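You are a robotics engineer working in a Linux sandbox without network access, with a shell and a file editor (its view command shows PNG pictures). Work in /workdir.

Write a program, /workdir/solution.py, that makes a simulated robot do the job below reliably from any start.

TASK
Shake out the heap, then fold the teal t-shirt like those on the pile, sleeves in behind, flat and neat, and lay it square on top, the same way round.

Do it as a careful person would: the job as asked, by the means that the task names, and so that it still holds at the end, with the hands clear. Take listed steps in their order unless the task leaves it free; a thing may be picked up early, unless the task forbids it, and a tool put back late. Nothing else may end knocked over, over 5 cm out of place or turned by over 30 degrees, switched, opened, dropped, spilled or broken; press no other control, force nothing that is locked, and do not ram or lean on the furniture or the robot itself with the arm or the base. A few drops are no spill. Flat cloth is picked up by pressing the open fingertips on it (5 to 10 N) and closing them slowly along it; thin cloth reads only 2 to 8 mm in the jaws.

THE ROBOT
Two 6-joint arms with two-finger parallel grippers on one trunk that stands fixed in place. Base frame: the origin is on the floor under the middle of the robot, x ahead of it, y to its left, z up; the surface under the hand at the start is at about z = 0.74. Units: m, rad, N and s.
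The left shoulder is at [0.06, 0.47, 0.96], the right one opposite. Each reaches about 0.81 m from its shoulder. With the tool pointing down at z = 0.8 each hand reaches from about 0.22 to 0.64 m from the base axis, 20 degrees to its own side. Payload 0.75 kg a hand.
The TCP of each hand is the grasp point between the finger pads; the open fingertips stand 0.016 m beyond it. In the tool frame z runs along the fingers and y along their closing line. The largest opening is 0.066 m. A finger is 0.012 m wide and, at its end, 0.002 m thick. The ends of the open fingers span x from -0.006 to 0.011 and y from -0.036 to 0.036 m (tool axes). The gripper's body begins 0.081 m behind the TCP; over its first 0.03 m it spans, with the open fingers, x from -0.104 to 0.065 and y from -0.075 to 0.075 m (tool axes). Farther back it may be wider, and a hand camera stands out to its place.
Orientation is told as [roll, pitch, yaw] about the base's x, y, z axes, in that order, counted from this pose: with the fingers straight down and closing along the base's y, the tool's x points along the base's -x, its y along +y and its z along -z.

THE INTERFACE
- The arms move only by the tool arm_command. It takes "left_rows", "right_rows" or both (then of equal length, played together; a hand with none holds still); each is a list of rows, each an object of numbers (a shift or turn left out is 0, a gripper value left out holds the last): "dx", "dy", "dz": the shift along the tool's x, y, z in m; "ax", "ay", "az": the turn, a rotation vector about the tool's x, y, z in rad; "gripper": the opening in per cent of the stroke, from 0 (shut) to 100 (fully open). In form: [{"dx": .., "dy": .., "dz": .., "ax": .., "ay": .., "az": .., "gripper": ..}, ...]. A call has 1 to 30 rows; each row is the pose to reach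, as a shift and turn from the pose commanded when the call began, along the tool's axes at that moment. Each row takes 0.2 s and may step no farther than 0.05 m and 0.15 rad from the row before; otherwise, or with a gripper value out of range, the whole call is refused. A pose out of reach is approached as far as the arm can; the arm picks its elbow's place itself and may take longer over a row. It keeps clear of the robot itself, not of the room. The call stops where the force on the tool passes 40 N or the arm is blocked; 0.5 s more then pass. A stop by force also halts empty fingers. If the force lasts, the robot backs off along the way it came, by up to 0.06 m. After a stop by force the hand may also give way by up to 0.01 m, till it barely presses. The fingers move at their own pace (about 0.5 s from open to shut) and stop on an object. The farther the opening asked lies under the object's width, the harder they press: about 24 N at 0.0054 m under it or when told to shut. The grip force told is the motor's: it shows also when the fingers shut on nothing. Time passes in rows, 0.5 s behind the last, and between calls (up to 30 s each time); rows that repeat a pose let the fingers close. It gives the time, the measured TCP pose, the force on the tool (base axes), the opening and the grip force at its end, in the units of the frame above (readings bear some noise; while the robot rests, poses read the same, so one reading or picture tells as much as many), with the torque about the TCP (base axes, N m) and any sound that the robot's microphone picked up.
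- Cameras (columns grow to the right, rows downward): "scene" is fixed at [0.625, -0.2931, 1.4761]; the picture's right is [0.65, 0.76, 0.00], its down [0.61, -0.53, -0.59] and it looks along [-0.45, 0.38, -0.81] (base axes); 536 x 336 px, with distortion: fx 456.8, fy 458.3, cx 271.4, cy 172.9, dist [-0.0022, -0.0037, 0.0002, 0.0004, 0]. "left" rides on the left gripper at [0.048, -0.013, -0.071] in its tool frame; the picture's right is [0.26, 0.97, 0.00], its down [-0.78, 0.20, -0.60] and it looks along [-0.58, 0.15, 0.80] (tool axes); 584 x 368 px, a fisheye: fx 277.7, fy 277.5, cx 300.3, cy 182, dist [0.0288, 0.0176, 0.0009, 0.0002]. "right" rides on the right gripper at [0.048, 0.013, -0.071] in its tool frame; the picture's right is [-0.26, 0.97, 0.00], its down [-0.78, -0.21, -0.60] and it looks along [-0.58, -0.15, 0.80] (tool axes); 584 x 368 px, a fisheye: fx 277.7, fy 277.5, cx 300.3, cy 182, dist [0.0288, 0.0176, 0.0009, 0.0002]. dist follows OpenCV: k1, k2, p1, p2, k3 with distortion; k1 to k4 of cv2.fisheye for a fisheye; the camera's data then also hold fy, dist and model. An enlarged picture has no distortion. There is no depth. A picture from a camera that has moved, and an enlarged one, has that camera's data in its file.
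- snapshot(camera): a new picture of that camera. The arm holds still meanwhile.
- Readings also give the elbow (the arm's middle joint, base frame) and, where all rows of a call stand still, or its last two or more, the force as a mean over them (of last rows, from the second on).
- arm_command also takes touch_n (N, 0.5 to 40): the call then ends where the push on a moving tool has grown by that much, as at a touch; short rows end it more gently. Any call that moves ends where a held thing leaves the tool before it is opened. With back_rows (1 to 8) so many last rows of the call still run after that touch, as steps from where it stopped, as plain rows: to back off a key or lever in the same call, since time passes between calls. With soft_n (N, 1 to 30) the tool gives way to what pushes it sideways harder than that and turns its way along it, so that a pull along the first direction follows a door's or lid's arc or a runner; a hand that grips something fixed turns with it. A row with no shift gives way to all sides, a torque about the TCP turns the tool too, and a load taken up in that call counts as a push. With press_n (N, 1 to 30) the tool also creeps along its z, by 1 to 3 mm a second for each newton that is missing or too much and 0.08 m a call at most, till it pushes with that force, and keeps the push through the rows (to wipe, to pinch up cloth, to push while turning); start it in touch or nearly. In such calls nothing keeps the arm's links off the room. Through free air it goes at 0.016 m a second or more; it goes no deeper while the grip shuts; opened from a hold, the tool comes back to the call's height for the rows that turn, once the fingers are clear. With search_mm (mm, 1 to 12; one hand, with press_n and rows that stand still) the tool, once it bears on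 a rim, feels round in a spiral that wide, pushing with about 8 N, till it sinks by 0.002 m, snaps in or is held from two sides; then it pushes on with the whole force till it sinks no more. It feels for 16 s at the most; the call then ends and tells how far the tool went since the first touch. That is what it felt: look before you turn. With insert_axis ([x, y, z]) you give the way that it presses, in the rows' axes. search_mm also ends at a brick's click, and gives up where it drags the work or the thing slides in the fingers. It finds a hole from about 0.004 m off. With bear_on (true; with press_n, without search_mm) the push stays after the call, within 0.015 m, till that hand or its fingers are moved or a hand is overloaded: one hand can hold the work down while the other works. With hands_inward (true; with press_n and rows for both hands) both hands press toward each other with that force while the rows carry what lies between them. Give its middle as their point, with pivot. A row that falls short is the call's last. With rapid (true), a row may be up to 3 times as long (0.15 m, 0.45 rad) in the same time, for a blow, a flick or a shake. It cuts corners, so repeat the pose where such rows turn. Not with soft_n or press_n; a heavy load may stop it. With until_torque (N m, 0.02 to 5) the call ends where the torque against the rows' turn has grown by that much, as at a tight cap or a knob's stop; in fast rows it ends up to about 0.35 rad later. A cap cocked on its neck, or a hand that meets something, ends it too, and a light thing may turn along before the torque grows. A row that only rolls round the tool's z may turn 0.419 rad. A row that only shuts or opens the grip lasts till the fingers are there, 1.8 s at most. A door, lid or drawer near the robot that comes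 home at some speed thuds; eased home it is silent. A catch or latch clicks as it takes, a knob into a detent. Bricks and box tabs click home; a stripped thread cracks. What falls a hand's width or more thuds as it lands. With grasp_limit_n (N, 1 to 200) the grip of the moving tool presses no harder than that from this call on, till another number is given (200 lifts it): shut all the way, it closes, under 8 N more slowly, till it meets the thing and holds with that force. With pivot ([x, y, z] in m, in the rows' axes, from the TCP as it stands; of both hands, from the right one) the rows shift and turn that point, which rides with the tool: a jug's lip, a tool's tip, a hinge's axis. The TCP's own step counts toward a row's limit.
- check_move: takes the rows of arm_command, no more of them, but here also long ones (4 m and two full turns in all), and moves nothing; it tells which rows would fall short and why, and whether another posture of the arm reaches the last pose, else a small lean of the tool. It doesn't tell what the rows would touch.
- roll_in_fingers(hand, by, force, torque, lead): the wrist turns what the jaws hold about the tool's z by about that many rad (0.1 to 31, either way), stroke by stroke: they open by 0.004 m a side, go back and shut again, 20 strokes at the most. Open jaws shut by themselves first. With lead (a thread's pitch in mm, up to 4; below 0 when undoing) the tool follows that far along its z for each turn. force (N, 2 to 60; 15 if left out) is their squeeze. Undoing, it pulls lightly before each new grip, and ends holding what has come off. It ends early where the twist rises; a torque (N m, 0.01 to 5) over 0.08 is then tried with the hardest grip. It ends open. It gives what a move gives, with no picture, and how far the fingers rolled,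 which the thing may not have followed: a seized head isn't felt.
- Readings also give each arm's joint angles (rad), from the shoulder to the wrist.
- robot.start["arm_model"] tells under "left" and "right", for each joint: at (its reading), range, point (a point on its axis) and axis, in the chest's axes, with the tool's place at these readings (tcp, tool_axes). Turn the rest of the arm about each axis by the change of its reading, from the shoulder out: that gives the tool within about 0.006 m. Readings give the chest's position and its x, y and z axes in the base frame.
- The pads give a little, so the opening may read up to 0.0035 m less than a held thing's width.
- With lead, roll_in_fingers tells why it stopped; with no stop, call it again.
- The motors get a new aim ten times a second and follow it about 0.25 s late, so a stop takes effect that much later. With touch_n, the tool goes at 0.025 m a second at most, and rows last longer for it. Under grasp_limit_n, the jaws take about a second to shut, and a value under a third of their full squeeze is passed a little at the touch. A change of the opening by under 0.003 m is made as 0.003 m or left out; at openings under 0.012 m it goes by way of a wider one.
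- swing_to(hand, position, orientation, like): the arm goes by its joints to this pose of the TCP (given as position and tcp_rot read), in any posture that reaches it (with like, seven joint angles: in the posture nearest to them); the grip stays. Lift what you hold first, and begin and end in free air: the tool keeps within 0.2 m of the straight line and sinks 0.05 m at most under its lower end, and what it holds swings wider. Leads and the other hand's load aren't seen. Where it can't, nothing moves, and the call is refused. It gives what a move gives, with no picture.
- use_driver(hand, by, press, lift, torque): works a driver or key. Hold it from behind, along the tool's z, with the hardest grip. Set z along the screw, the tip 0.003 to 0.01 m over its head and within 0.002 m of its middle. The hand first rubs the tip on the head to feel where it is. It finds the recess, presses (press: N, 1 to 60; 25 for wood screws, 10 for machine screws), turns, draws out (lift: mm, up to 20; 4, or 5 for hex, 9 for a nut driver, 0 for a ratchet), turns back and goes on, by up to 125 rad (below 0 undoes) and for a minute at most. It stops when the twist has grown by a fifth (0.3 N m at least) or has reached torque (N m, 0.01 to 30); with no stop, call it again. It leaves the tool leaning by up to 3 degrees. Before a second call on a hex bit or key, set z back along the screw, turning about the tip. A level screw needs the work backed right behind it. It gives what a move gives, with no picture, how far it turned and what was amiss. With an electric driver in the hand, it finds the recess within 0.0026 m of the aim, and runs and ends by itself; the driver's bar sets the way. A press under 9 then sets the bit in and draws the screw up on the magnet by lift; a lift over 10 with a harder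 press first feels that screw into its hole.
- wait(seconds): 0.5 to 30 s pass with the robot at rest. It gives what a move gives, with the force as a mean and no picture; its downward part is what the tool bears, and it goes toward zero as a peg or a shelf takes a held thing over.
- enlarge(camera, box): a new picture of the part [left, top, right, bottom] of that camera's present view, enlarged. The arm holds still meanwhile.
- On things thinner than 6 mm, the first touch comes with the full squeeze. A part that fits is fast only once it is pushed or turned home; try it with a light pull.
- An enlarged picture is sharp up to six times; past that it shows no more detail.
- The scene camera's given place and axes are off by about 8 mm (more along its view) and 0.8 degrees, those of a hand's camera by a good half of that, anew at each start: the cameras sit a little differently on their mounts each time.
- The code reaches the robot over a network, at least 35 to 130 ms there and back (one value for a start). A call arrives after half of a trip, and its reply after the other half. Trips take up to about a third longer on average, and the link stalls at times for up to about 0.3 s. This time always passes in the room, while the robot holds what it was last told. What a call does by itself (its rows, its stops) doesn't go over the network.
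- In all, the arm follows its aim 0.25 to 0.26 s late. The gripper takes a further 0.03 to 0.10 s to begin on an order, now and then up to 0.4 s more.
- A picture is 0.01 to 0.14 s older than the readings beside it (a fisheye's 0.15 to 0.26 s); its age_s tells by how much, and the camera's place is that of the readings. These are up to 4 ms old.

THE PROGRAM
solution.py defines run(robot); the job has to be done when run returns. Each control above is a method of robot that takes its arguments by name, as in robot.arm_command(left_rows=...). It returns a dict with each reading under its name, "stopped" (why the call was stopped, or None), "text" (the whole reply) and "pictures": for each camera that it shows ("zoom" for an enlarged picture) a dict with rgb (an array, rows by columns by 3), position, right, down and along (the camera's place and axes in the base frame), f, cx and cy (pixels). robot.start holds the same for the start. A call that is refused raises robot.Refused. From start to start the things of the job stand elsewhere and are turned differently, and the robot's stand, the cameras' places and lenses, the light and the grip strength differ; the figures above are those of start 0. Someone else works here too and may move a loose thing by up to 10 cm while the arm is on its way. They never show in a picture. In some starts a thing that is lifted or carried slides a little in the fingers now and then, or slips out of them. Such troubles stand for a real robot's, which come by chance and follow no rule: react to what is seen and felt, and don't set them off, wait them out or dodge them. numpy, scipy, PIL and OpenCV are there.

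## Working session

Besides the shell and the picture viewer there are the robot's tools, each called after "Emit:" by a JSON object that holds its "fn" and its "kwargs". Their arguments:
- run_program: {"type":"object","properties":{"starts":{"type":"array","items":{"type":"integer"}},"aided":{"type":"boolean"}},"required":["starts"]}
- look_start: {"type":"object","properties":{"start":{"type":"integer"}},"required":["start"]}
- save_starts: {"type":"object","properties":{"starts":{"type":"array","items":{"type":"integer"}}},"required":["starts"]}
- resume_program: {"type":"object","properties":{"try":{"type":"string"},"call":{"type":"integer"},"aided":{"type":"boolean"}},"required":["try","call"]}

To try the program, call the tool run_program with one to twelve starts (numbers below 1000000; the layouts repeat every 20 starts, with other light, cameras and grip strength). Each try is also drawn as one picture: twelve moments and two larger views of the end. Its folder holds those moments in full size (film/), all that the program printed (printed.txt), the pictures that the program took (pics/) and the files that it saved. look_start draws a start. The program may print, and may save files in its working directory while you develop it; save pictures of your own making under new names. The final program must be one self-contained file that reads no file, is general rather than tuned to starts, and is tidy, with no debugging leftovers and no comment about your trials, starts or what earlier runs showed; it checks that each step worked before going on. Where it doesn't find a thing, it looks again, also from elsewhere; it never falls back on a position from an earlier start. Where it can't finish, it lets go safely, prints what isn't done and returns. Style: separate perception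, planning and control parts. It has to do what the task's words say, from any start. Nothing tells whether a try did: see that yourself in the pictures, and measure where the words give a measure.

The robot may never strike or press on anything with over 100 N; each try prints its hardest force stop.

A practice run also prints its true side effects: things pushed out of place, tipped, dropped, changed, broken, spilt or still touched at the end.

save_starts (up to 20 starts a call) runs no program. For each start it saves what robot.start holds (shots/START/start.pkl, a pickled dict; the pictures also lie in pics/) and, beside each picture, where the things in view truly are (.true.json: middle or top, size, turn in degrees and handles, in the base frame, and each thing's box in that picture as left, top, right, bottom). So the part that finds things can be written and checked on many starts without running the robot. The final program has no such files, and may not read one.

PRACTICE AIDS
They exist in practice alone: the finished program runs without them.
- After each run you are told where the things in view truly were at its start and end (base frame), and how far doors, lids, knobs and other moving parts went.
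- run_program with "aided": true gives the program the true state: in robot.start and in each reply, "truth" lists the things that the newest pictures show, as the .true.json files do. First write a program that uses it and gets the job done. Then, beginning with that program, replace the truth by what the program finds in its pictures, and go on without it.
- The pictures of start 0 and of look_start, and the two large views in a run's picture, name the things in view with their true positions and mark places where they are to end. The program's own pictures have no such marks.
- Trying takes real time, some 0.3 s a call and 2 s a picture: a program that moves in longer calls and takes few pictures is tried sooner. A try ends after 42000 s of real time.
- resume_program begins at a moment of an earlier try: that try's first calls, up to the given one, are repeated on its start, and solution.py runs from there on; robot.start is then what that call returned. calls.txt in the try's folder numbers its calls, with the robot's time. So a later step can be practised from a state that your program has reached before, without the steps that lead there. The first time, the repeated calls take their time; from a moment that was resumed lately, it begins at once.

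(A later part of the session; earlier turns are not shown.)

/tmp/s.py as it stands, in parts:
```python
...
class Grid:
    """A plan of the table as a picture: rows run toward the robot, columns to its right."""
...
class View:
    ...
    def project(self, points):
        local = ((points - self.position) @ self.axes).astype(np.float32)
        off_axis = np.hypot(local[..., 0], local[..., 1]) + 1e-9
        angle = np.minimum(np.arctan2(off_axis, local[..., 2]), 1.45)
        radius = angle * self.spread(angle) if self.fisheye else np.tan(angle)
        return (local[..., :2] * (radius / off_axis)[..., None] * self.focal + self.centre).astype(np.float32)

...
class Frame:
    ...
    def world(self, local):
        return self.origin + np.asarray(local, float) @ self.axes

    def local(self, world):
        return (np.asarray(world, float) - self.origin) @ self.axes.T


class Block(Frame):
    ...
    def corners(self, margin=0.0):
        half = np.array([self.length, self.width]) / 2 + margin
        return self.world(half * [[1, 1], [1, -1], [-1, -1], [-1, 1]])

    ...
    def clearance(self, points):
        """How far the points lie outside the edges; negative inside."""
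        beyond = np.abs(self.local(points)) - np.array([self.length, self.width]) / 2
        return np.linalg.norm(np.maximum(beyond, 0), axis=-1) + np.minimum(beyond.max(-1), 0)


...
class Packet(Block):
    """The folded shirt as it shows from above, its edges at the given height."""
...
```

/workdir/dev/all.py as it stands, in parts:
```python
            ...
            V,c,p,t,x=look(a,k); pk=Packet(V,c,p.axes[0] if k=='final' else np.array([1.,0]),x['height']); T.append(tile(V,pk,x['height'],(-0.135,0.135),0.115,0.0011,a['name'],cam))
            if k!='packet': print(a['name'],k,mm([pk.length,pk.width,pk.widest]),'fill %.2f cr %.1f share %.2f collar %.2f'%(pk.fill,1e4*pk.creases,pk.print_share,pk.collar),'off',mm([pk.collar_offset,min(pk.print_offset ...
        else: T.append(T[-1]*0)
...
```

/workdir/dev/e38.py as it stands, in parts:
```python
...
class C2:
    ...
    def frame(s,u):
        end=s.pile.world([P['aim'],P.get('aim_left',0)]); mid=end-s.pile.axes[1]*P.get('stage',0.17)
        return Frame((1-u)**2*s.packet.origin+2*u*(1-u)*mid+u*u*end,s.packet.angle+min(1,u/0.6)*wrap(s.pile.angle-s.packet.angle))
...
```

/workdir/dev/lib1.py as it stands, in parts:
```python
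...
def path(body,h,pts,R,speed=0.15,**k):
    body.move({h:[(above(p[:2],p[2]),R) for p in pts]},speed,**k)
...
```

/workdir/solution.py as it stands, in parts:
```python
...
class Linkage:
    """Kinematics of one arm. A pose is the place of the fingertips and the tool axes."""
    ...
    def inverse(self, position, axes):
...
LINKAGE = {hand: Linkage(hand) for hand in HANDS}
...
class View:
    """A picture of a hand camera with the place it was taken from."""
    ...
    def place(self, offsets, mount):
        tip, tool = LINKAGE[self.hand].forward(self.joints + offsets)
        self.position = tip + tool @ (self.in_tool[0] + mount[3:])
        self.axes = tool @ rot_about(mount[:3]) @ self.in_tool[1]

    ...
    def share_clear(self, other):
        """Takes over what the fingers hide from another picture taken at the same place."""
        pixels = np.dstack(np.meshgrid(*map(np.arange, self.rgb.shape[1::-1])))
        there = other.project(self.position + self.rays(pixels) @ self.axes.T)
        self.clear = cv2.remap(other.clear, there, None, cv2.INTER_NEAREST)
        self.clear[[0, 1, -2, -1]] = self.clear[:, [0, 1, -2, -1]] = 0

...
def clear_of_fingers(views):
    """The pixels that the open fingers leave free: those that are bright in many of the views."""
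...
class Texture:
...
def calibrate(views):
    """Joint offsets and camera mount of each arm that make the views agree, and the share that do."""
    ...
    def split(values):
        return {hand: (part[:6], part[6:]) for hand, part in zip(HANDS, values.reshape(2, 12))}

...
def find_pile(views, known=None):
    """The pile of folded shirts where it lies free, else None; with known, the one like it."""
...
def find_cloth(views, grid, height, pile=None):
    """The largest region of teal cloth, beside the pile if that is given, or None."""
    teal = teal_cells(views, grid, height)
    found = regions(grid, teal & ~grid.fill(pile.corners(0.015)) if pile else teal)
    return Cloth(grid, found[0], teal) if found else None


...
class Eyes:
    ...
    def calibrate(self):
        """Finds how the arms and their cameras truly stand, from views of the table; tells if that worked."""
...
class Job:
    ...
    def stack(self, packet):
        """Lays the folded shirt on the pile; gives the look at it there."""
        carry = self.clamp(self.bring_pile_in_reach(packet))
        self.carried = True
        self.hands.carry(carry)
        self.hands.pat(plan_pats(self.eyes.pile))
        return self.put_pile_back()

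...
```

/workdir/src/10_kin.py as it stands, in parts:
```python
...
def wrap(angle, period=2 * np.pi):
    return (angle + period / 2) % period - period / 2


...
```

```bash
cd /workdir && cat src/30_plan.py
```

```text
# ======================================================================================
# Planning
# ======================================================================================

TABLE_EDGE = 0.235  # no hand works nearer to the robot than this
HANGS = {"ends": 0.29, "shoulders": 0.375, "hem": 0.415}  # how far the shirt hangs from each hold
SPANS = {"ends": 0.53, "shoulders": 0.262, "hem": 0.285}  # how far apart the hands may hold it
OUTER = {"left": 1, "right": -1}  # each hand's own side, as the robot faces
FLANK_GRIP = {1: -0.375, -1: -0.35}  # where along the shirt each flank is taken
FLANK_PAST = 0.012  # how far past its mirror image a flank is led, as cloth springs back
CUFF_PAST = {1: (0.033, 0.02), -1: (0.05, 0.001)}  # the same for each cuff: toward the collar, and across
PAT_FORCE = 9.0  # N


def parked(hand):
    return np.array([0.3, 0.45 * OUTER[hand], 1.12]), tool_axes(0.0)


def distance_from_shoulder(hand, point):
    return float(np.linalg.norm(np.asarray(point)[:2] - LINKAGE[hand].shoulder[:2]))


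def outward(hand, point):
    return heading(np.asarray(point)[:2] - LINKAGE[hand].shoulder[:2])


def pinch_pose(hand, point, yaw, height=0.0):
    """(yaw, axes) that reach the point with both fingertips level, as near to yaw as can be, or None."""
    tip, leans = above(point, height), np.arange(0.0, 0.76, 0.05)
    choices = [(abs(turn) + 0.6 * abs(lean), yaw + turn, lean)
               for turn in np.arange(-1.5, 1.51, 0.15) for lean in np.append(leans, -leans[1:14])]
    for _, turned, lean in sorted(choices):
        axes = tool_axes(turned, lean)
        wrist = tip - axes[:, 2] * Linkage.HAND
        if wrist[0] > TABLE_EDGE and LINKAGE[hand].reaches(tip - 0.008 * UP, axes):
            return turned, axes
    return None


def grip_for_turn(hand, start, end, turn):
    """The pinch at start that can be turned and set down at end with the least twist and strain."""
    def cost(grip):
        last = pinch_pose(hand, end, grip[0] + turn) or (outward(hand, end), TOOL_DOWN)
        wrists = np.array([grip[0] - outward(hand, start), last[0] - outward(hand, end)])
        leans = np.arccos(np.clip([-grip[1][2, 2], -last[1][2, 2]], -1, 1))
        return abs(last[0] - grip[0] - turn) + 0.3 * leans.sum() + 0.12 * wrists @ wrists

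    grips = (pinch_pose(hand, start, outward(hand, start) + yaw) for yaw in np.arange(-1.8, 1.9, 0.3))
    return min(filter(None, grips), key=cost, default=None)


def can_pinch(hand, point, pile):
    return (point[0] > TABLE_EDGE + 0.008 and distance_from_shoulder(hand, point) < 0.716
            and pile.clearance(point) > 0.024)


def pinchable_near(hand, point, cloth, pile, within):
    """The spot of cloth nearest to the point that the hand can pinch, or None."""
    spots = cloth.grid.xy[cloth.depth > 0.008][::3]
    spots = np.vstack([point, spots[np.linalg.norm(spots - point, axis=1) < within]])
    return next((spot for spot in spots[np.argsort(np.linalg.norm(spots - point, axis=1))]
                 if can_pinch(hand, spot, pile)), None)


def free_lane(pile):
    """How far to the left the table is free of the pile."""
    return float(np.clip(pile.corners()[:, 1].min() - 0.035, 0.05, 0.15))


def choose_site(pile):
    """Where to spread the shirt, collar to the robot: in reach, clear of the pile, turned like it."""
    left_edge = resample(-np.array([[0.06, 0.18], [0.113, 0.234], [0.19, 0.19], [0.2, 0.16], [0.43, 0.15]]), 0.01)

    def cost(site):
        reach = max(distance_from_shoulder(hand, site.world([-0.385, -0.05 * OUTER[hand]])) for hand in HANDS)
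        room = pile.clearance(site.world(left_edge)).min()
        turn = wrap(site.angle - np.pi)
        return (30 * max(0, reach - 0.715) + 10 * max(0, 0.028 - room) + reach
                + 0.2 * abs(turn - 0.4 * pile.angle) + 0.5 * turn ** 2)

    return min((Frame((TABLE_EDGE + 0.05 * abs(turn), y), np.pi + turn) for y in np.arange(-0.2, 0.05, 0.005)
                for turn in np.arange(-0.3, 0.31, 0.02)), key=cost)


def facing(points):
    """The heading of one who holds the two points, the left one in the left hand."""
    return wrap(heading(points["left"] - points["right"]) - np.pi / 2)


def line_points(centre, angle, span):
    return {hand: np.asarray(centre) + OUTER[hand] * span / 2 * normal(direction(angle)) for hand in HANDS}


class Lay:
    """A two-handed lay: where to take the shirt, and where the line between the hands comes down.

    The hands end facing angle; they come down forward (lead 1) or backward (lead -1), the shirt trailing.
    """

    def __init__(self, hold, points, centre, angle, lead):
        self.hold, self.points, self.centre, self.angle, self.lead = hold, points, np.array(centre), angle, lead
        self.first_angle = facing(points)
        self.collar = None if hold == "ends" else angle + (0 if (hold, lead) == ("shoulders", 1) else np.pi)
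        self.span = float(np.linalg.norm(points["left"] - points["right"]))
        ends = line_points(centre, angle, self.span)
        self.grips = {hand: grip_for_turn(hand, points[hand], ends[hand], angle - self.first_angle) for hand in HANDS}

    def poses(self, centre, angle, height):
        return {hand: (above(point, height), tool_axes(self.grips[hand][0] + angle - self.first_angle))
                for hand, point in line_points(centre, angle, self.span).items()}

    def lift(self):
        """Waypoints from the table to where the shirt hangs free."""
        start = np.mean(list(self.points.values()), 0)
        hang = np.array([0.43, np.clip(self.centre[1], -0.2, -0.06)])
        turn = float(np.clip(self.angle, -0.6, 0.6)) - self.first_angle
        top = max(HANGS[self.hold], 0.36) + 0.09
        return [self.poses(start + share * (hang - start), self.first_angle + share * turn, height)
                for share, height in ((0.05, 0.06), (0.55, 0.62 * top), (1.0, top))]

    def descent(self):
        """Waypoints that set the free end on the table and roll the shirt out from there."""
        way, hang = self.lead * direction(self.angle), HANGS[self.hold]
        run = next((run for run in np.arange(hang - 0.035, 0.15, -0.01) if all(
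            distance_from_shoulder(hand, point) < 0.735
            for hand, point in line_points(self.centre - way * run, self.angle, self.span).items())), 0.15)
        return [self.poses(self.centre - way * back, self.angle, height) for back, height in (
            (run, hang + 0.035), (run, hang - 0.012), (run - 0.06, hang - 0.085), (0.015, 0.03))]

    def landing(self):
        """Where and how each hand sets its grip down."""
        ends = {}
        for hand, point in line_points(self.centre, self.angle, self.span).items():
            yaw = self.grips[hand][0] + self.angle - self.first_angle
            ends[hand] = point, (pinch_pose(hand, point, yaw) or (yaw, tool_axes(yaw)))[1]
        return ends

    def left_at(self):
        """Where the grips come to lie, left and right of the way that the hands came down."""
        return [line_points(self.centre, self.angle, self.span)[hand] for hand in HANDS[::self.lead]]


def share_out(places, left_side, cloth, pile):
    """Gives each hand one of two places (left and right of the shirt's heading), or None if it can't be."""
    points = {hand: pinchable_near(hand, places[SIDES.index(left_side * OUTER[hand])], cloth, pile, 0.025)
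              for hand in HANDS}
    if any(point is None for point in points.values()) or abs(facing(points)) > 1.9:
        return None
    return points


def plan_lay(shirt, pile, last, repeated):
    """The lay after the last one that brings the shirt nearer to lying face down at the site, or None.

    repeated tells that the last lay was the second in a row with its hold.
    """
    site, cloth, held = choose_site(pile), shirt.cloth, last and last.hold
    angle = wrap(site.angle - np.pi)
    proper = 1 if shirt.face_up else -1  # the side that the left hand holds to lay it out as wanted
    if (shirt.hem_is_straight() and not repeated) if held == "hem" else shirt.shows_hem:
        points = share_out(shirt.flat.hem, proper, cloth, pile)
        if points and abs(facing(points)) < 1.2:
            return Lay("hem", points, site.world([-0.415, 0]), angle, 1)
    if not (shirt.lies_flat or (shirt.shows_yoke and held != "shoulders")):
        if held != "ends" or not shirt.hem_corners:
            return None
        shares = (share_out(shirt.hem_corners, side, cloth, pile) for side in SIDES)
        points = min(filter(None, shares), key=lambda points: abs(facing(points)), default=None)
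        return points and Lay("hem", points, site.world([-0.415, 0]), angle, 1)
    if shirt.shows_yoke:
        shoulders = shirt.yoke.shoulders
    elif held == "shoulders":
        shoulders = [cloth.edge_grip(point) for point in last.left_at()]
    else:
        shoulders = shirt.flat.shoulders
    forward, backward = (site.world([-0.4, 0]), angle, 1), (site.world([-0.05, 0]), angle, -1)
    if points := share_out(shoulders, proper, cloth, pile):
        return Lay("shoulders", points, *(forward if shirt.face_up else backward))
    if points := share_out(shoulders, -proper, cloth, pile):
        if facing(points) < -1.1:
            return Lay("shoulders", points, *(backward if shirt.face_up else forward))
        return Lay("shoulders", points, (0.4, min(free_lane(pile) - 0.05, 0.04)), 1.5, 1)  # to change hands there
    return None


def plan_diagonal(cloth, head, pile):
    """The lay by both ends of a shirt that was drawn out long from its head, or None if it is too short."""
    tail = cloth.farthest_from(head)
    head = cloth.farthest_from(tail)
    points = {hand: pinchable_near(hand, cloth.edge_grip(end), cloth, pile, 0.025)
              for hand, end in zip(HANDS, (tail, head))}
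    if np.linalg.norm(tail - head) < 0.38 or any(point is None for point in points.values()):
        return None
    return Lay("ends", points, (0.55, free_lane(pile) - 0.265), 0.0, 1)


def plan_hang(cloth, held, pile):
    """Up to three tips to hang the shirt from, the best first: sharp ones, away from where it was held."""
    tips = list(cloth.tips())
    if len(held) == 1:
        far = np.linalg.norm(cloth.farthest_from(held[0]) - held[0])
        tips.sort(key=lambda tip: np.linalg.norm(tip - held[0]) < far - 0.03)
    tips.sort(key=lambda tip: any(np.linalg.norm(tip - point) < 0.08 for point in held))
    return [point for point in map(cloth.edge_grip, tips)
            if can_pinch("right", point, pile) and pinch_pose("right", point, outward("right", point))][:3]


class Stroke:
    """One hand pinches the cloth, leads it through (point, height) waypoints and combs it as it lets go."""

    def __init__(self, hand, start, frame, waypoints, comb=0.0):
        self.hand, self.start, self.waypoints, self.comb = hand, start, waypoints, comb
        self.end, self.last = waypoints[-1]
        first = pinch_pose(hand, start, wrap(frame.angle, np.pi))
        final = first and pinch_pose(hand, self.end, first[0], self.last + 0.01)
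        if final is None:
            raise Trouble("a side of the shirt is out of reach")
        self.axes = first[1], final[1]

    def over(self):
        def axes_at(point):
            share = min(1, np.linalg.norm(point - self.start) / (np.linalg.norm(self.end - self.start) + 1e-6))
            return self.axes[0] @ rot_about(share * rot_vector(self.axes[0].T @ self.axes[1]))

        return [(above(point, height), axes_at(point)) for point, height in self.waypoints]

    def off(self):
        way = unit(self.end - self.start)
        return [(above(self.end + way * run, height), self.axes[1]) for run, height in (
            (0.003, self.last - 0.002), (self.comb + 0.005, self.last - 0.003), (self.comb + 0.01, 0.08))]


def low_arc(start, end, top, last):
    """Waypoints that roll an edge over, low above the cloth."""
    length = np.linalg.norm(end - start)
    return [(start + unit(end - start) * run, height) for run, height in (
        (0.007, 0.02), (min(0.03, 0.25 * length), 0.8 * top), (min(0.065, 0.5 * length), top),
        (length - min(0.035, 0.25 * length), 0.85 * top), (length - 0.005, last))]


def hand_for(side):
    """The hand for a side of the shirt whose collar points to the robot."""
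    return "right" if side == 1 else "left"


def side_grip(cloth, side, point, pile):
    spot = pinchable_near(hand_for(side), point, cloth, pile, 0.03)
    if spot is None:
        raise Trouble("a side of the shirt is out of reach")
    return spot


def cuff_corner(cloth, frame, side):
    """The outermost corner of a sleeve."""
    local = frame.local(cloth.outline)
    return cloth.outline[np.argmax(np.where(np.abs(local[:, 0] + 0.11) < 0.065, local @ [0.36, side], -1))]


def plan_trail(cloth, frame, side, pile):
    """Lifts a shoulder till its sleeve hangs free and brings it down inward: the sleeve trails out straight."""
    start = side_grip(cloth, side, cloth.edge_grip(frame.world([-0.05, 0.145 * side]), 0.01), pile)
    path = [(-0.065, 0.133, 0.03), (-0.09, 0.133, 0.1), (-0.078, 0.087, 0.055), (-0.065, 0.055, 0.025)]
    return Stroke(hand_for(side), start, frame,
                  [(frame.world([ahead, left * side]), height) for ahead, left, height in path])


def plan_pull(cloth, frame, side, pile):
    """Draws a trailed sleeve out to its place by the cuff; both places give way to the pile."""
    start = side_grip(cloth, side, cloth.edge_grip(cuff_corner(cloth, frame, side), 0.008), pile)
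    aside = next((aside for aside in np.arange(0.0, 0.03, 0.003)
                  if pile.clearance(frame.world([-0.105, aside - 0.217])) > 0.035), 0.03)
    end = frame.world([-0.105, aside + 0.217 * side])
    return Stroke(hand_for(side), start, frame, [(start + share * (end - start), height) for share, height in (
        (0.1, 0.02), (0.4, 0.025), (0.8, 0.018), (1.0, 0.012))])


def plan_flank(cloth, frame, side, pile):
    """Rolls the lower flank of one side onto the back, as near to the hem as the hand reaches."""
    for ahead in np.arange(FLANK_GRIP[side], -0.28, 0.005):
        edges = cloth.edges(frame, ahead - 0.005, ahead + 0.005)
        middle, left = (edges[1] + edges[-1]) / 2, edges[side] - 0.008 * side
        start, end = frame.world([[ahead, left], [ahead, 2 * middle + side * (pile.width - FLANK_PAST) - left]])
        if distance_from_shoulder(hand_for(side), end) < 0.73:
            with contextlib.suppress(Trouble):
                return Stroke(hand_for(side), start, frame, low_arc(start, end, 0.04, 0.015), 0.006)
    raise Trouble("a side of the shirt is out of reach")


def plan_sleeve(cloth, frame, side, pile):
    """Rolls the shoulder and sleeve of one side onto the back."""
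    start = side_grip(cloth, side, cloth.edge_grip(cuff_corner(cloth, frame, side), 0.011), pile)
    ahead, left = frame.local(start)
    onward, across = CUFF_PAST[side]
    end = frame.world([ahead + onward, side * (pile.width - across) - left])
    return Stroke(hand_for(side), start, frame, low_arc(start, end, 0.06, 0.025), 0.022)


class Strip(Frame):
    """The shirt with both sides folded in: its middle line, from the collar."""

    LENGTH = 0.425
    PLACES = np.array([(-0.06, -0.11), (-0.19, -0.25), (-0.35, -0.4)])  # shoulders, middle and hem

    def __init__(self, cloth, flat):
        middles = [sum(cloth.edges(flat, *place).values()) / 2 for place in self.PLACES]
        slope, offset = np.polyfit(self.PLACES.mean(1), middles, 1)
        ahead = flat.local(cloth.outline)[:, 0]
        curled = np.clip(0.75 * (self.LENGTH - np.ptp(ahead)), 0.0, 0.012)  # how much of the collar doesn't lie flat
        super().__init__(flat.world([ahead.max() + curled, offset]), flat.angle + np.arctan(slope))


class Halving:
    """Both hands pinch the shoulders with the sleeves that lie on them, and lay them over on the hem."""

    OPENING = 0.045  # wide enough for the pleat to take in all layers
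    GRIP, END = 0.072, 0.284  # how far from the collar's first place the hands take hold, and let go

    def __init__(self, cloth, strip):
        self.strip = strip
        edges, turn = cloth.edges(strip, -self.GRIP - 0.018, -self.GRIP), wrap(strip.angle - np.pi)
        self.middle, self.half = (edges[1] + edges[-1]) / 2, max((edges[1] - edges[-1]) / 2 - 0.024, 0.061)
        # On their way up the hands draw the strip within easy reach and bring the shoulders to its middle.
        self.shift = np.array([max(0.0, strip.origin[0] - TABLE_EDGE - 0.015), -self.middle])
        # The wrists lean away from each other, and from the robot's own body.
        self.axes = {hand: tool_axes(-OUTER[hand] * (np.pi / 2 + max(0.2, -OUTER[hand] * turn)), 0.5) for hand in HANDS}

    def pose(self, hand, back, height, progress, spread):
        """The pose so far from the collar's first place, so high, and so far through the fold."""
        point = np.array([-back, self.middle - OUTER[hand] * (self.half + spread)])
        return above(self.strip.world(point + self.shift * [min(3 * progress, 1), progress]), height), self.axes[hand]

    def poses(self, keys):
        return {hand: [self.pose(hand, *key, 0.007) for key in keys] for hand in HANDS}

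    def approach(self):
        return {hand: self.pose(hand, 0.11, 0.14, 0.0, 0.04) for hand in HANDS}

    def grips(self):
        return {hand: (self.pose(hand, self.GRIP, 0.0, 0.0, 0.0)[0][:2], self.axes[hand]) for hand in HANDS}

    def up(self):
        return self.poses([(0.078, 0.03, 0.0), (0.075, 0.083, 0.2), (0.067, 0.173, 0.35)])

    def over(self):
        return self.poses([(0.137, 0.16, 0.5), (self.END - 0.075, 0.094, 0.65), (self.END - 0.023, 0.042, 0.85),
                           (self.END, 0.035, 1.0)])

    def off(self):
        """The opening fingers comb the shoulders forward."""
        return self.poses([(self.END + 0.003, 0.032, 1.0), (self.END + 0.055, 0.03, 1.0), (self.END + 0.06, 0.09, 1.0)])

    def away(self):
        return {hand: self.pose(hand, 0.28, 0.2, 0.0, 0.1) for hand in HANDS}


def plan_sweep(packet, height):
    """The hand, and its poses, to sweep the collar forward and smooth with the open fingers."""
    hand = min(HANDS, key=lambda hand: distance_from_shoulder(hand, packet.world([0.13, 0])))
    return hand, [(above(packet.world([run - packet.length / 2, 0]), rise), tool_axes(packet.angle, 0.3))
                  for run, rise in ((0.065, 0.09), (0.075, height), (0.228, height), (0.228, 0.09), (0.13, 0.16))]


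def clamp_axes(hand, toward, tilt):
    """Fingers toward a heading, tilted from the vertical, one jaw over the other."""
    return rot_z(toward) @ rot_y(-tilt) @ rot_z(OUTER[hand] * np.pi / 2) @ TOOL_DOWN


class Carry:
    """Both hands clamp the shoulders with the hem under them, let the fold hang and lay it on the pile."""

    OPENING, DEPTH = 0.055, 0.038
    TILT = {"left": 0.55, "right": 0.78}
    TWIST = 0.04  # how far the shirt turns to the left as it comes down

    def __init__(self, packet, pile, farther=0.0):
        self.packet, self.pile, self.top = packet, pile, pile.height + 0.01
        # The longer the upper half, the farther behind the collar the hem ends.
        back = min(0.062 + 2 * max(0.0, packet.length - 0.222) + farther, 0.09)
        ahead, self.hang = packet.length / 2 - back, packet.length - back
        edges = packet.cloth.edges(packet, ahead - 0.03, ahead)
        self.held = {hand: np.array([ahead, edges[OUTER[hand]] - OUTER[hand] * self.DEPTH]) for hand in HANDS}
        self.toward = {"left": min(-1.3, -1.15 - pile.angle), "right": float(np.clip(1.2 - pile.angle, 0.85, 1.3))}

    def jaws(self, hand, short, height, opening):
        """The pose with the lower fingertip so far short of where it is to hold, and so high."""
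        toward, held = self.packet.angle + self.toward[hand], self.packet.world(self.held[hand])
        axes = LINKAGE[hand].ease(above(held, 0.0), clamp_axes(hand, toward, self.TILT[hand]))[1]
        upward = axes[:, 1] * np.sign(axes[2, 1])
        return above(held - short * direction(toward), height) + opening / 2 * upward, axes

    def closing(self, hand, height, widths):
        """Poses in which the lower finger goes on under the cloth while the upper one comes straight down."""
        return [self.jaws(hand, min(0.018, max(width - 0.006, 0) * np.cos(self.TILT[hand])), height, max(width, 0.008))
                for width in widths]

    def pose(self, hand, frame, back, height, roll):
        """The pose for the shirt lying in the frame, drawn back and up, the jaws rolled to keep the collar up."""
        tip = above(frame.world(self.held[hand] + [-back, 0.005 * OUTER[hand]]), height)
        return tip, clamp_axes(hand, frame.angle + self.toward[hand], 0.8) @ rot_z(OUTER[hand] * roll)

    def lift(self):
        return {hand: [self.pose(hand, self.packet, *key) for key in (
            (0.004, 0.03, 0.1), (0.04, 0.1, 0.3), (0.09, self.top + self.hang + 0.02, 0.4))] for hand in HANDS}

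    def above_pile(self, keys):
        target = Frame(self.pile.world([-0.002, 0]), self.pile.angle - self.TWIST)
        return {hand: [self.pose(hand, target, back, self.top + rise, roll) for back, rise, roll in keys]
                for hand in HANDS}

    def across(self):
        return self.above_pile([(self.hang - 0.025, self.hang + 0.02, 0.4)])

    def descent(self):
        return self.above_pile([(self.hang - 0.025, self.hang - 0.02, 0.4), (0.085, 0.105, 0.4), (0.035, 0.058, 0.35),
                                (0.004, 0.03, 0.275), (0.0, 0.016, 0.1)])

    def in_reach(self):
        """Whether the right hand can go all the way with its wrist still bent."""
        linkage = LINKAGE["right"]
        poses = [(tip, linkage.ease(tip, axes)[1]) for tip, axes in self.descent()["right"][::2]]
        return all(linkage.reaches(*pose) and linkage.inverse(*pose)[4] > 0.25 for pose in poses)


def withdrawal(tip, axes):
    """Waypoints that draw the opening jaws out from the side of a folded shirt."""
    back = -unit(axes[:, 2] * [1, 1, 0])
    return [(tip + back * run + UP * rise, axes)
            for run, rise in ((0, 0.002), (0.002, 0.003), (0.04, 0.012), (0.08, 0.07))]


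def plan_pats(pile):
    """For each pat of the left hand on the shirt on the pile, the pose over it and the one that presses."""
    axes, pats = tool_axes(pile.angle), []
    for row, ahead in enumerate(np.linspace(0.032, -0.068, 4)):
        for left in (0.052, 0.0, -0.052)[::(-1) ** row]:
            point = pile.world([ahead, left])
            pressing = 0.014 - PAT_FORCE * LINKAGE["left"].give(point)
            pats.append([(above(point, pile.height + rise), axes) for rise in (0.062, pressing)])
    return pats


class Push:
    """The open fingertips of one hand slide the pile square to one of its sides, by its lowest shirt."""

    HEIGHT = 0.007
    # Stances, the best first: how far the wrist leans away from the pile, and how far off the middle it pushes.
    BARE = [(0.1, 0.0), (0.0, 0.0), (-0.2, 0.0)]
    LOADED = [(0.45, 0.0), (0.3, 0.0), (0.15, 0.0), (0.0, 0.0)]
    CRAMPED = LOADED + [(lean, aside) for lean in (0.0, -0.1, -0.2) for aside in (0.0, 0.02, -0.02)]

    def __init__(self, pile, shift, stances, margin=0.0):
        self.shift, way = shift @ pile.axes, unit(shift @ pile.axes)
        self.length = float(np.linalg.norm(shift)) + 0.02
        self.moved = pile.placed(pile.origin + self.shift)
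        behind = pile.origin - way * (np.abs(unit(shift)) @ [pile.length, pile.width] / 2 + 0.036)
        choices = [(hand, behind + aside * normal(way), tool_axes(heading(way) + turn, lean * np.cos(turn)))
                   for lean, aside in stances for hand in HANDS for turn in (0, np.pi)]
        self.hand, self.start, self.axes = next(
            (choice for choice in choices if self.can_stand(*choice, margin)), (None, None, None))

    def can_stand(self, hand, start, axes, margin):
        linkage, tips = LINKAGE[hand], [above(start + run * unit(self.shift), 0.0) for run in (0.0, self.length)]
        return all(linkage.reaches(tip, axes) and abs(linkage.inverse(tip, axes)[5]) < 2.3
                   and (tip - axes[:, 2] * Linkage.HAND)[0] > TABLE_EDGE - 0.01 + margin for tip in tips)

    def pose(self, run, height):
        return above(self.start + run * unit(self.shift), height), self.axes


def pushes_for(pile, shifts, stances, margin=0.0):
    """The pushes that make the shifts one after the other; one that no hand can make has no hand."""
    pushes = []
    for shift in shifts:
        if np.linalg.norm(shift) > 0.012:
            pushes.append(Push(pile, shift, stances, margin))
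            pile = pushes[-1].moved if pushes[-1].hand else pile
    return pushes


def plan_push(packet, pile):
    """The next of the least pushes that bring the pile in reach of both hands and that can be undone.

    None if the pile is in reach.
    """
    def shifted(shift):
        return pile.placed(pile.world(shift))

    if Carry(packet, pile).in_reach():
        return None
    runs = np.append(0, np.arange(0.015, 0.13, 0.005))
    shifts = sorted((-np.array(pair) for pair in itertools.product(runs, runs) if any(pair)),
                    key=lambda shift: 0.03 * np.count_nonzero(shift) - shift.sum())
    for room, spare, stances, margin in ((0.045, 0.006, Push.LOADED, 0.025), (0.03, 0.0, Push.LOADED, 0.01),
                                         (0.015, 0.0, Push.CRAMPED, 0.0)):
        for shift in shifts:
            if (shifted(shift).clearance(packet.cloth.outline).min() > room
                    and Carry(packet, shifted(shift - spare * unit(shift))).in_reach()):
                pushes = (pushes_for(pile, np.diag(shift)[::-1], Push.BARE)
                          + pushes_for(shifted(shift), np.diag(-shift), stances, margin))
                if all(push.hand for push in pushes):
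                    return pushes[0]
    raise Trouble("the pile is out of reach")


def plan_push_back(pile, home):
    """The next push that brings the pile back to its place, or None."""
    shift = pile.local(home.origin)
    if np.linalg.norm(shift) < 0.028:
        return None
    shifts = np.diag(shift * (np.abs(shift) > 0.018))
    plans = [pushes_for(pile, shifts[::order], stances) for stances in (Push.LOADED, Push.CRAMPED) for order in (1, -1)]
    best = min(plans, key=lambda pushes: sum(push.length for push in pushes if not push.hand))
    return next((push for push in best if push.hand), None)
```

```bash
cd /workdir && cat > dev/replay.py <<'EOF'
import sys,glob,json,pickle,cv2,numpy as np,os,importlib.util
spec=importlib.util.spec_from_file_location('S','/workdir/old/v062_solution.py'); S=importlib.util.module_from_spec(spec); spec.loader.exec_module(S)
def load(d):
    n=int(d.split('start')[-1]); st=pickle.load(open(f'/workdir/shots/{n}/start.pkl','rb'))
    mount={}
    for h in S.HANDS:
        q=np.array(st[h+'_joint angles'])[S.Linkage.JOINTS]
        mount[h]=S.View(h,q,st['pictures'][h]).in_tool
    files=sorted(glob.glob(d+'/pics/*.json'),key=lambda f:int(f.split('/')[-1].split('_')[0]))
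    views=[]; last={}
    for f in files:
        b=f.split('/')[-1]; num=int(b.split('_')[0]); kind=b.split('_')[1][:-5]
        if num==0 or 'true' in b: continue
        p=json.load(open(f)); p['rgb']=cv2.imread(f[:-5]+'.png')[...,::-1]
        h=kind if kind!='zoom' else min(last,key=lambda k:np.linalg.norm(np.array(p['position'])-last[k]))
        last[h]=np.array(p['position'])
        u,_,v=np.linalg.svd(np.stack([p[k] for k in ('right','down','along')],1)); A=u@v
        tool=A@mount[h][1].T; tip=np.array(p['position'])-tool@mount[h][0]
        V=S.View(h,S.LINKAGE[h].inverse(tip,tool),p); V.num=num; V.kind=kind; views.append(V)
    cal=views[:18]; clear={h:S.clear_of_fingers([v for v in cal if v.hand==h]) for h in S.HANDS}
    for v in cal: v.clear=clear[v.hand]
    cf=f'/workdir/dev/cal_{d.split("/")[-1]}.pkl'
    if os.path.exists(cf): err,ag=pickle.load(open(cf,'rb'))
    else:
        err,ag=S.calibrate(cal); pickle.dump((err,ag),open(cf,'wb'))
    looks=[]
    for v in views[18:]:
        v.place(*err[v.hand])
        if v.kind=='left': looks.append({'wide':[],'zoom':[]})
        if v.kind!='zoom': v.clear=clear[v.hand]; looks[-1]['wide'].append(v)
        else: looks[-1]['zoom'].append(v)
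    return looks,ag
def zooms(L):
    for z,w in zip(L['zoom'],L['wide']): z.share_clear(w)
    return L['zoom']
if __name__=='__main__':
    for d in sorted(glob.glob(f'/workdir/runs/{sys.argv[1]}_start*')):
        looks,ag=load(d); pile=None; s=''
        for L in looks:
            p=S.find_pile(L['wide'],pile); pile=p or pile
            c=S.find_cloth(L['wide'],S.TABLE,0.015,pile)
            s+=' %d:%s%s'%(L['wide'][0].num,'%.0f'%(c.area*1000) if c else '-','' if L['zoom'] else 'w')
        print(d.split('/')[-1],'%.2f'%ag,s,flush=True)
EOF
cp solution.py old/v062_solution.py; time python3 dev/replay.py 062
```

```text
062_start142 0.90  49:25 66:51 84:47 104:77 124:96 144:112 164:129 177:118 189:108 203:133 224:94 236:78 249:63 264:31 272:34 285:34 297:34 326:- 339:- 351:-
062_start143 0.92  49:27 67:35 85:51 105:94 125:100 145:119 163:127 176:111 188:98 203:132 223:94 235:85 247:70 262:30 270:35 279:40 292:40 322:- 334:-
062_start147 0.91  49:27 69:33 87:49 109:96 131:103 149:115 169:122 182:107 196:92 211:127 230:92 244:79 257:64 273:31 282:33 290:37 296:37 312:43 329:42 349:56 365:30 381:59 400:62 419:86 434:50 450:53 467:82 485:123 502:128 515:112 527:101 541:129 560:95 572:81 584:63 599:30 607:36 618:36 647:-
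062_start148 0.92  49:26 67:45 85:49 105:97 124:91 143:102 162:123 182:130 201:126 213:111 225:100 239:132 257:92 269:77 281:62 296:32 304:37 309:37 337:38 353:42 371:94 389:95 407:96 425:102 442:127 455:115 467:103 482:131 501:92 513:80 526:65 540:31 548:38 560:38 571:38 600:- 611:-
062_start149 0.90  48:26 66:33 84:43 104:93 124:95 145:82 160:60 177:49 198:94 219:109 238:92 255:106 272:126 285:115 300:96 314:126 325:114 340:128 360:96 372:81 384:65 399:30 407:33 416:33 421:33 437:45 452:56 469:68 486:84 503:111 519:123 537:119 555:120 571:130 583:118 595:106 607:131 619:117 633:131 652:92 663:78 675:62 690:30 698:31 706:33 711:33 726:38 740:58 757:116 771:64 786:49 805:103 821:96 838:104 855:125 867:110 879:99 893:128 912:92 925:76 937:59 951:28 959:32 967:33 972:33 987:34 1001:46 1019:116 1036:118 1053:126 1072:127 1083:116 1095:101 1109:129 1126:88 1139:75 1150:60 1164:29 1172:34 1183:34 1211:-
062_start150 0.90  48:26 66:41 83:43 103:95 124:96 143:110 160:80 176:55 191:47 210:89 230:126 248:127 261:120 274:102 289:133 308:93 319:80 332:67 347:31 355:34 364:38 375:38 390:38 418:- 433:16 438:16w 441:16 453:16w 456:16 471:39 487:35 506:56 521:26 538:45 557:53 574:98 592:93 609:102 627:126 640:115 654:128 677:93 689:81 701:68 716:34 724:41 729:41 746:50 767:35 782:60 801:71 822:56 844:50 862:94 880:120 897:130 910:118 923:131 942:92 953:77 966:60 980:30 988:37 996:38 1009:38 1039:- 1053:- 1064:-
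062_start152 0.91  48:25 66:48 85:58 102:45 122:94 142:122 162:120 182:129 195:118 207:107 222:132 241:95 254:78 266:61 281:28 289:34 294:35 309:29 325:56 344:92 361:91 379:95 395:103 413:128 426:118 438:107 452:132 471:93 483:80 496:67 510:31 518:35 527:38 539:38 567:- 580:-
062_start153 0.92  49:24 66:46 83:53 105:88 124:92 144:104 163:128 175:112 188:96 203:135 224:94 237:81 249:67 264:32 273:34 281:39 286:39 301:36 318:58 337:107 355:113 374:121 397:130 410:117 423:102 437:132 457:89 469:77 482:62 496:29 505:32 513:36 524:36 553:- 564:-
062_start154 0.89  48:24 65:50 93:45 117:53 138:96 158:91 177:109 195:125 207:119 221:103 235:133 255:99 267:83 280:68 295:31 304:34 312:38 317:38 341:33 356:49 374:97 392:103 411:94 428:108 446:129 458:119 470:106 484:131 505:96 517:81 529:68 544:30 552:35 560:41 565:41 580:37 594:49 612:40 626:50 642:58 659:77 682:124 702:130 714:119 726:112 740:120 757:128 768:114 779:101 792:133 816:88 827:75 840:60 854:27 862:34 874:34 903:- 915:-
062_start155 0.89  48:24 65:29 94:54 114:63 135:119 154:98 173:112 192:132 204:121 219:132 238:94 251:79 264:64 279:30 288:35 296:37 308:37 319:37 349:- 360:-
062_start156 0.93  48:24 66:45 86:55 107:61 126:52 143:54 164:59 183:121 201:99 221:109 240:126 252:117 265:107 280:129 300:95 313:81 325:67 340:32 348:35 356:39 368:39 379:39 409:-
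062_start159 0.91  49:23 66:51 84:43 104:64 124:128 145:96 164:108 184:127 202:110 215:98 230:131 249:92 262:80 274:66 289:30 297:36 311:36 324:36 354:- 366:- 380:-
real	4m49.196s
user	5m8.176s
sys	0m3.114s
```

```bash
cd /workdir && cat > dev/measure.py <<'EOF'
import sys; sys.path.insert(0,'/workdir/dev')
from replay import *
T=[]
def ortho(view,frame,h,half=0.15,step=0.0008):
    n=int(2*half/step); a=half-step*np.arange(n); loc=np.stack(np.meshgrid(a,a,indexing='ij'),-1)
    P=np.dstack([frame.world(loc),np.full((n,n),S.TABLE_Z+h)])
    im=cv2.remap(view.rgb,view.project(P),None,cv2.INTER_CUBIC)[...,::-1]
    return (255*(im/255.)**0.7).astype(np.uint8).copy(),lambda xy:np.round((half-frame.local(xy))[...,::-1]/step).astype(np.int32)
sel=sys.argv[2:]
for d in sorted(glob.glob(f'/workdir/runs/{sys.argv[1]}_start*')):
    n=d.split('start')[-1]
    if sel and n not in sel: continue
    looks,ag=load(d)
    home=S.find_pile(looks[0]['wide'])
    k=len(looks)-1
    pile=home
    while k>0:
        p=S.find_pile(looks[k]['wide'],home)
        c=S.find_cloth(looks[k]['wide'],S.TABLE,0.015,p or home)
        if p and c and c.area>0.025: pile=p; break
        k-=1
    def packet(L,out,h,way,pl=None):
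        lo,hi=out.min(0)-0.025,out.max(0)+0.025
        z=zooms(L); c=S.find_cloth(z,S.Grid((lo[0],hi[0]),(lo[1],hi[1]),0.001),h,pl)
        return S.Packet(z,c,way,h)
    pk=packet(looks[k],c.outline,0.02,np.array([1.,0]),pile)
    h=pile.height+0.022
    t1=packet(looks[k+1],pile.corners(0.05),h,pile.axes[0])
    ce=S.find_cloth(looks[-1]['wide'],S.TABLE,h)
    t2=packet(looks[-1],ce.outline,h,pile.axes[0])
    mm=lambda x:np.round(np.array(x)*1000).astype(int)
    off=pile.local(t1.corners())-pile.local(pile.corners())
    pr0=pk.local(pk.cloth.printed.mean(0)); pr1=pile.local(t1.cloth.printed.mean(0))
    print(n,'pile',mm([pile.length,pile.width]),'table',mm([pk.length,pk.width]),'on',mm([t1.length,t1.width]),'end',mm([t2.length,t2.width]),
      'shift by print',mm(pr1-pr0),'turn %.1f'%np.degrees(S.wrap(t1.angle-pile.angle)),'corner',mm(np.abs(off).max()),'out',mm(pile.clearance(t1.cloth.outline).max()),
      'sticks',mm(t2.sticks_out),'collar %.2f'%t2.collar,mm(t2.collar_offset),'print',mm(t2.print_offset),'%.2f'%t2.print_share,'pushed',mm(pile.origin-home.origin),'left',mm(t2.origin-home.origin),'%.1f'%np.degrees(S.wrap(t2.angle-home.angle)),flush=True)
    row=[]
    for L,fr in ((looks[k+1],pile),(looks[-1],t2)):
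        for z in zooms(L):
            im,px=ortho(z,fr,h-0.008)
            if fr is pile: cv2.polylines(im,[px(pile.corners())],True,(0,0,255),1)
            cv2.putText(im,n,(2,14),0,0.5,(0,0,255)); row.append(im)
    cv2.imwrite(f'/workdir/dev/end_{sys.argv[1]}_{n}.png',np.hstack(row))
EOF
(python3 dev/measure.py 062 142 143 147 148 149 150 > /tmp/a.txt 2>&1 & python3 dev/measure.py 062 152 153 154 155 156 159 > /tmp/b.txt 2>&1; wait); cat /tmp/a.txt /tmp/b.txt
python3 -c "
import cv2,numpy as np
cv2.imwrite('/workdir/m.png',np.vstack([cv2.imread(f'/workdir/dev/end_062_{n}.png') for n in (159,153,152,150)]))"
```

```text
142 pile [210 173] table [210 173] on [211 174] end [213 174] shift by print [-3  1] turn -0.6 corner 6 out 8 sticks 6 collar 0.70 10 print 2 1.00 pushed [-51 -32] left [-6 -7] 4.3
143 pile [213 175] table [232 182] on [224 188] end [224 188] shift by print [2 9] turn -1.3 corner 14 out 16 sticks 4 collar 0.44 7 print 3 0.97 pushed [-60 -32] left [-7 -6] 1.4
147 pile [213 174] table [213 172] on [212 183] end [212 183] shift by print [-9  4] turn -0.8 corner 8 out 11 sticks 5 collar 0.77 6 print 6 0.95 pushed [-3 -6] left [-3 -8] -1.6
148 pile [211 174] table [226 179] on [218 184] end [218 184] shift by print [-3  6] turn 0.2 corner 7 out 9 sticks 4 collar 0.89 0 print 4 1.00 pushed [ -9 -29] left [-4 -4] -3.9
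149 pile [209 174] table [214 162] on [213 161] end [214 161] shift by print [-2  1] turn -1.6 corner 14 out 6 sticks 3 collar 0.73 8 print 2 0.98 pushed [  0 -24] left [  0 -29] -1.8
150 pile [210 173] table [226 174] on [228 179] end [234 178] shift by print [ 4 11] turn 2.5 corner 20 out 18 sticks 4 collar 0.50 10 print 1 1.01 pushed [-73 -80] left [-3  3] 2.5
152 pile [211 174] table [216 180] on [218 182] end [218 182] shift by print [1 6] turn -1.0 corner 7 out 13 sticks 10 collar 0.64 3 print 1 1.02 pushed [ -4 -58] left [  4 -12] -1.5
153 pile [209 171] table [216 170] on [207 176] end [207 177] shift by print [-2 10] turn -3.2 corner 9 out 13 sticks 6 collar 0.85 1 print 2 1.01 pushed [-10 -30] left [-1 -7] -2.6
154 pile [210 174] table [216 164] on [220 171] end [221 171] shift by print [-10   3] turn 0.1 corner 10 out 11 sticks 4 collar 0.61 0 print 6 1.03 pushed [  8 -42] left [-3 -3] 2.4
155 pile [209 173] table [224 177] on [216 184] end [217 184] shift by print [-3  4] turn -0.8 corner 8 out 8 sticks 3 collar 0.59 5 print 3 1.05 pushed [ -8 -31] left [-1 -9] 2.0
156 pile [211 173] table [219 181] on [215 187] end [215 187] shift by print [-3  7] turn -2.6 corner 14 out 13 sticks 6 collar 0.86 13 print 6 1.01 pushed [ -9 -21] left [ -4 -27] -8.7
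159 pile [209 172] table [214 178] on [220 179] end [228 178] shift by print [-1  5] turn 2.6 corner 12 out 11 sticks 4 collar 0.78 5 print 0 1.05 pushed [-56 -78] left [-1  0] 1.2
```

View /workdir/m.png

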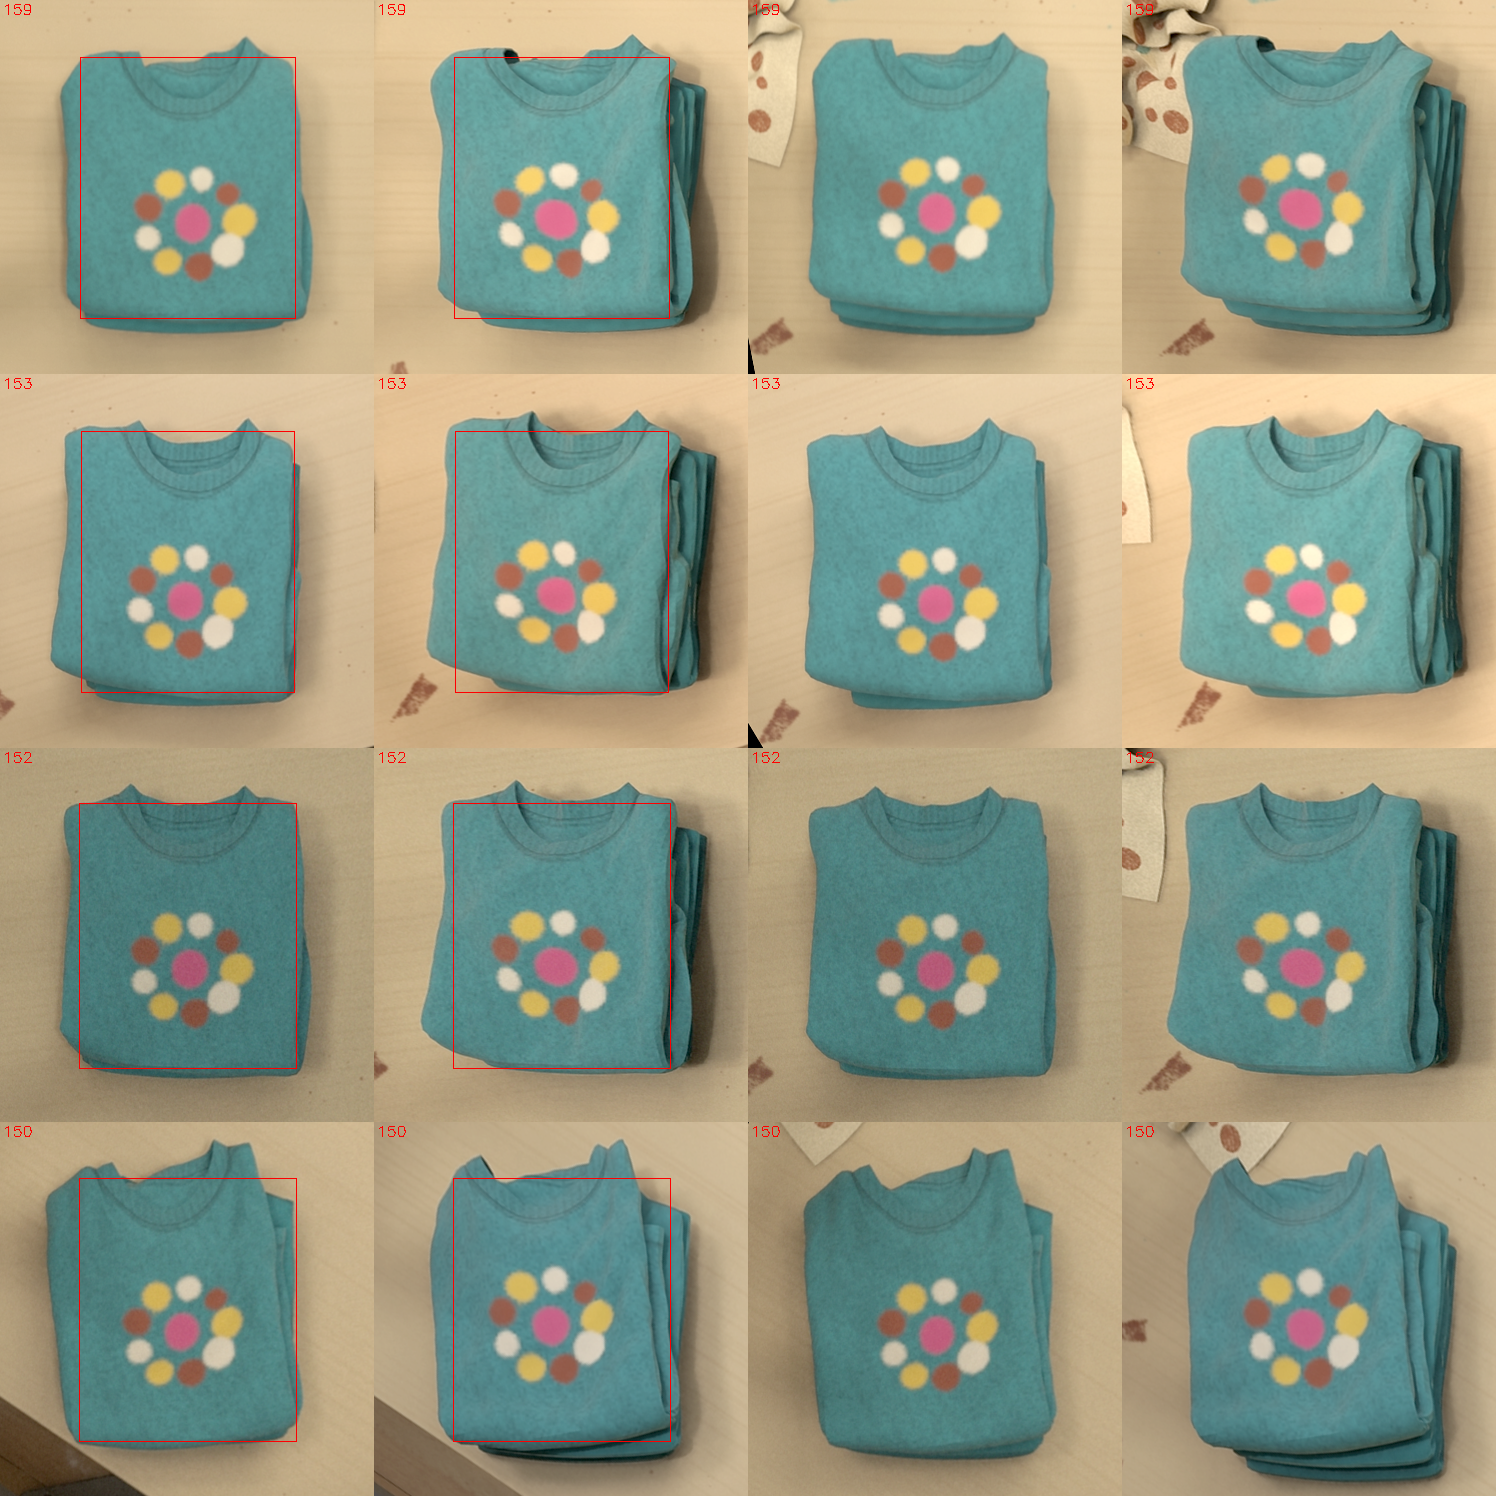

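```bash
cd /workdir && python3 -c "
import cv2,numpy as np
R=[cv2.imread(f'/workdir/dev/end_062_{n}.png')[:,:748] for n in (142,143,147,148,149,154,155,156)]
cv2.imwrite('/workdir/m.png',np.vstack([np.hstack(R[i:i+2]) for i in range(0,8,2)]))"
```

```text
(no output)
```

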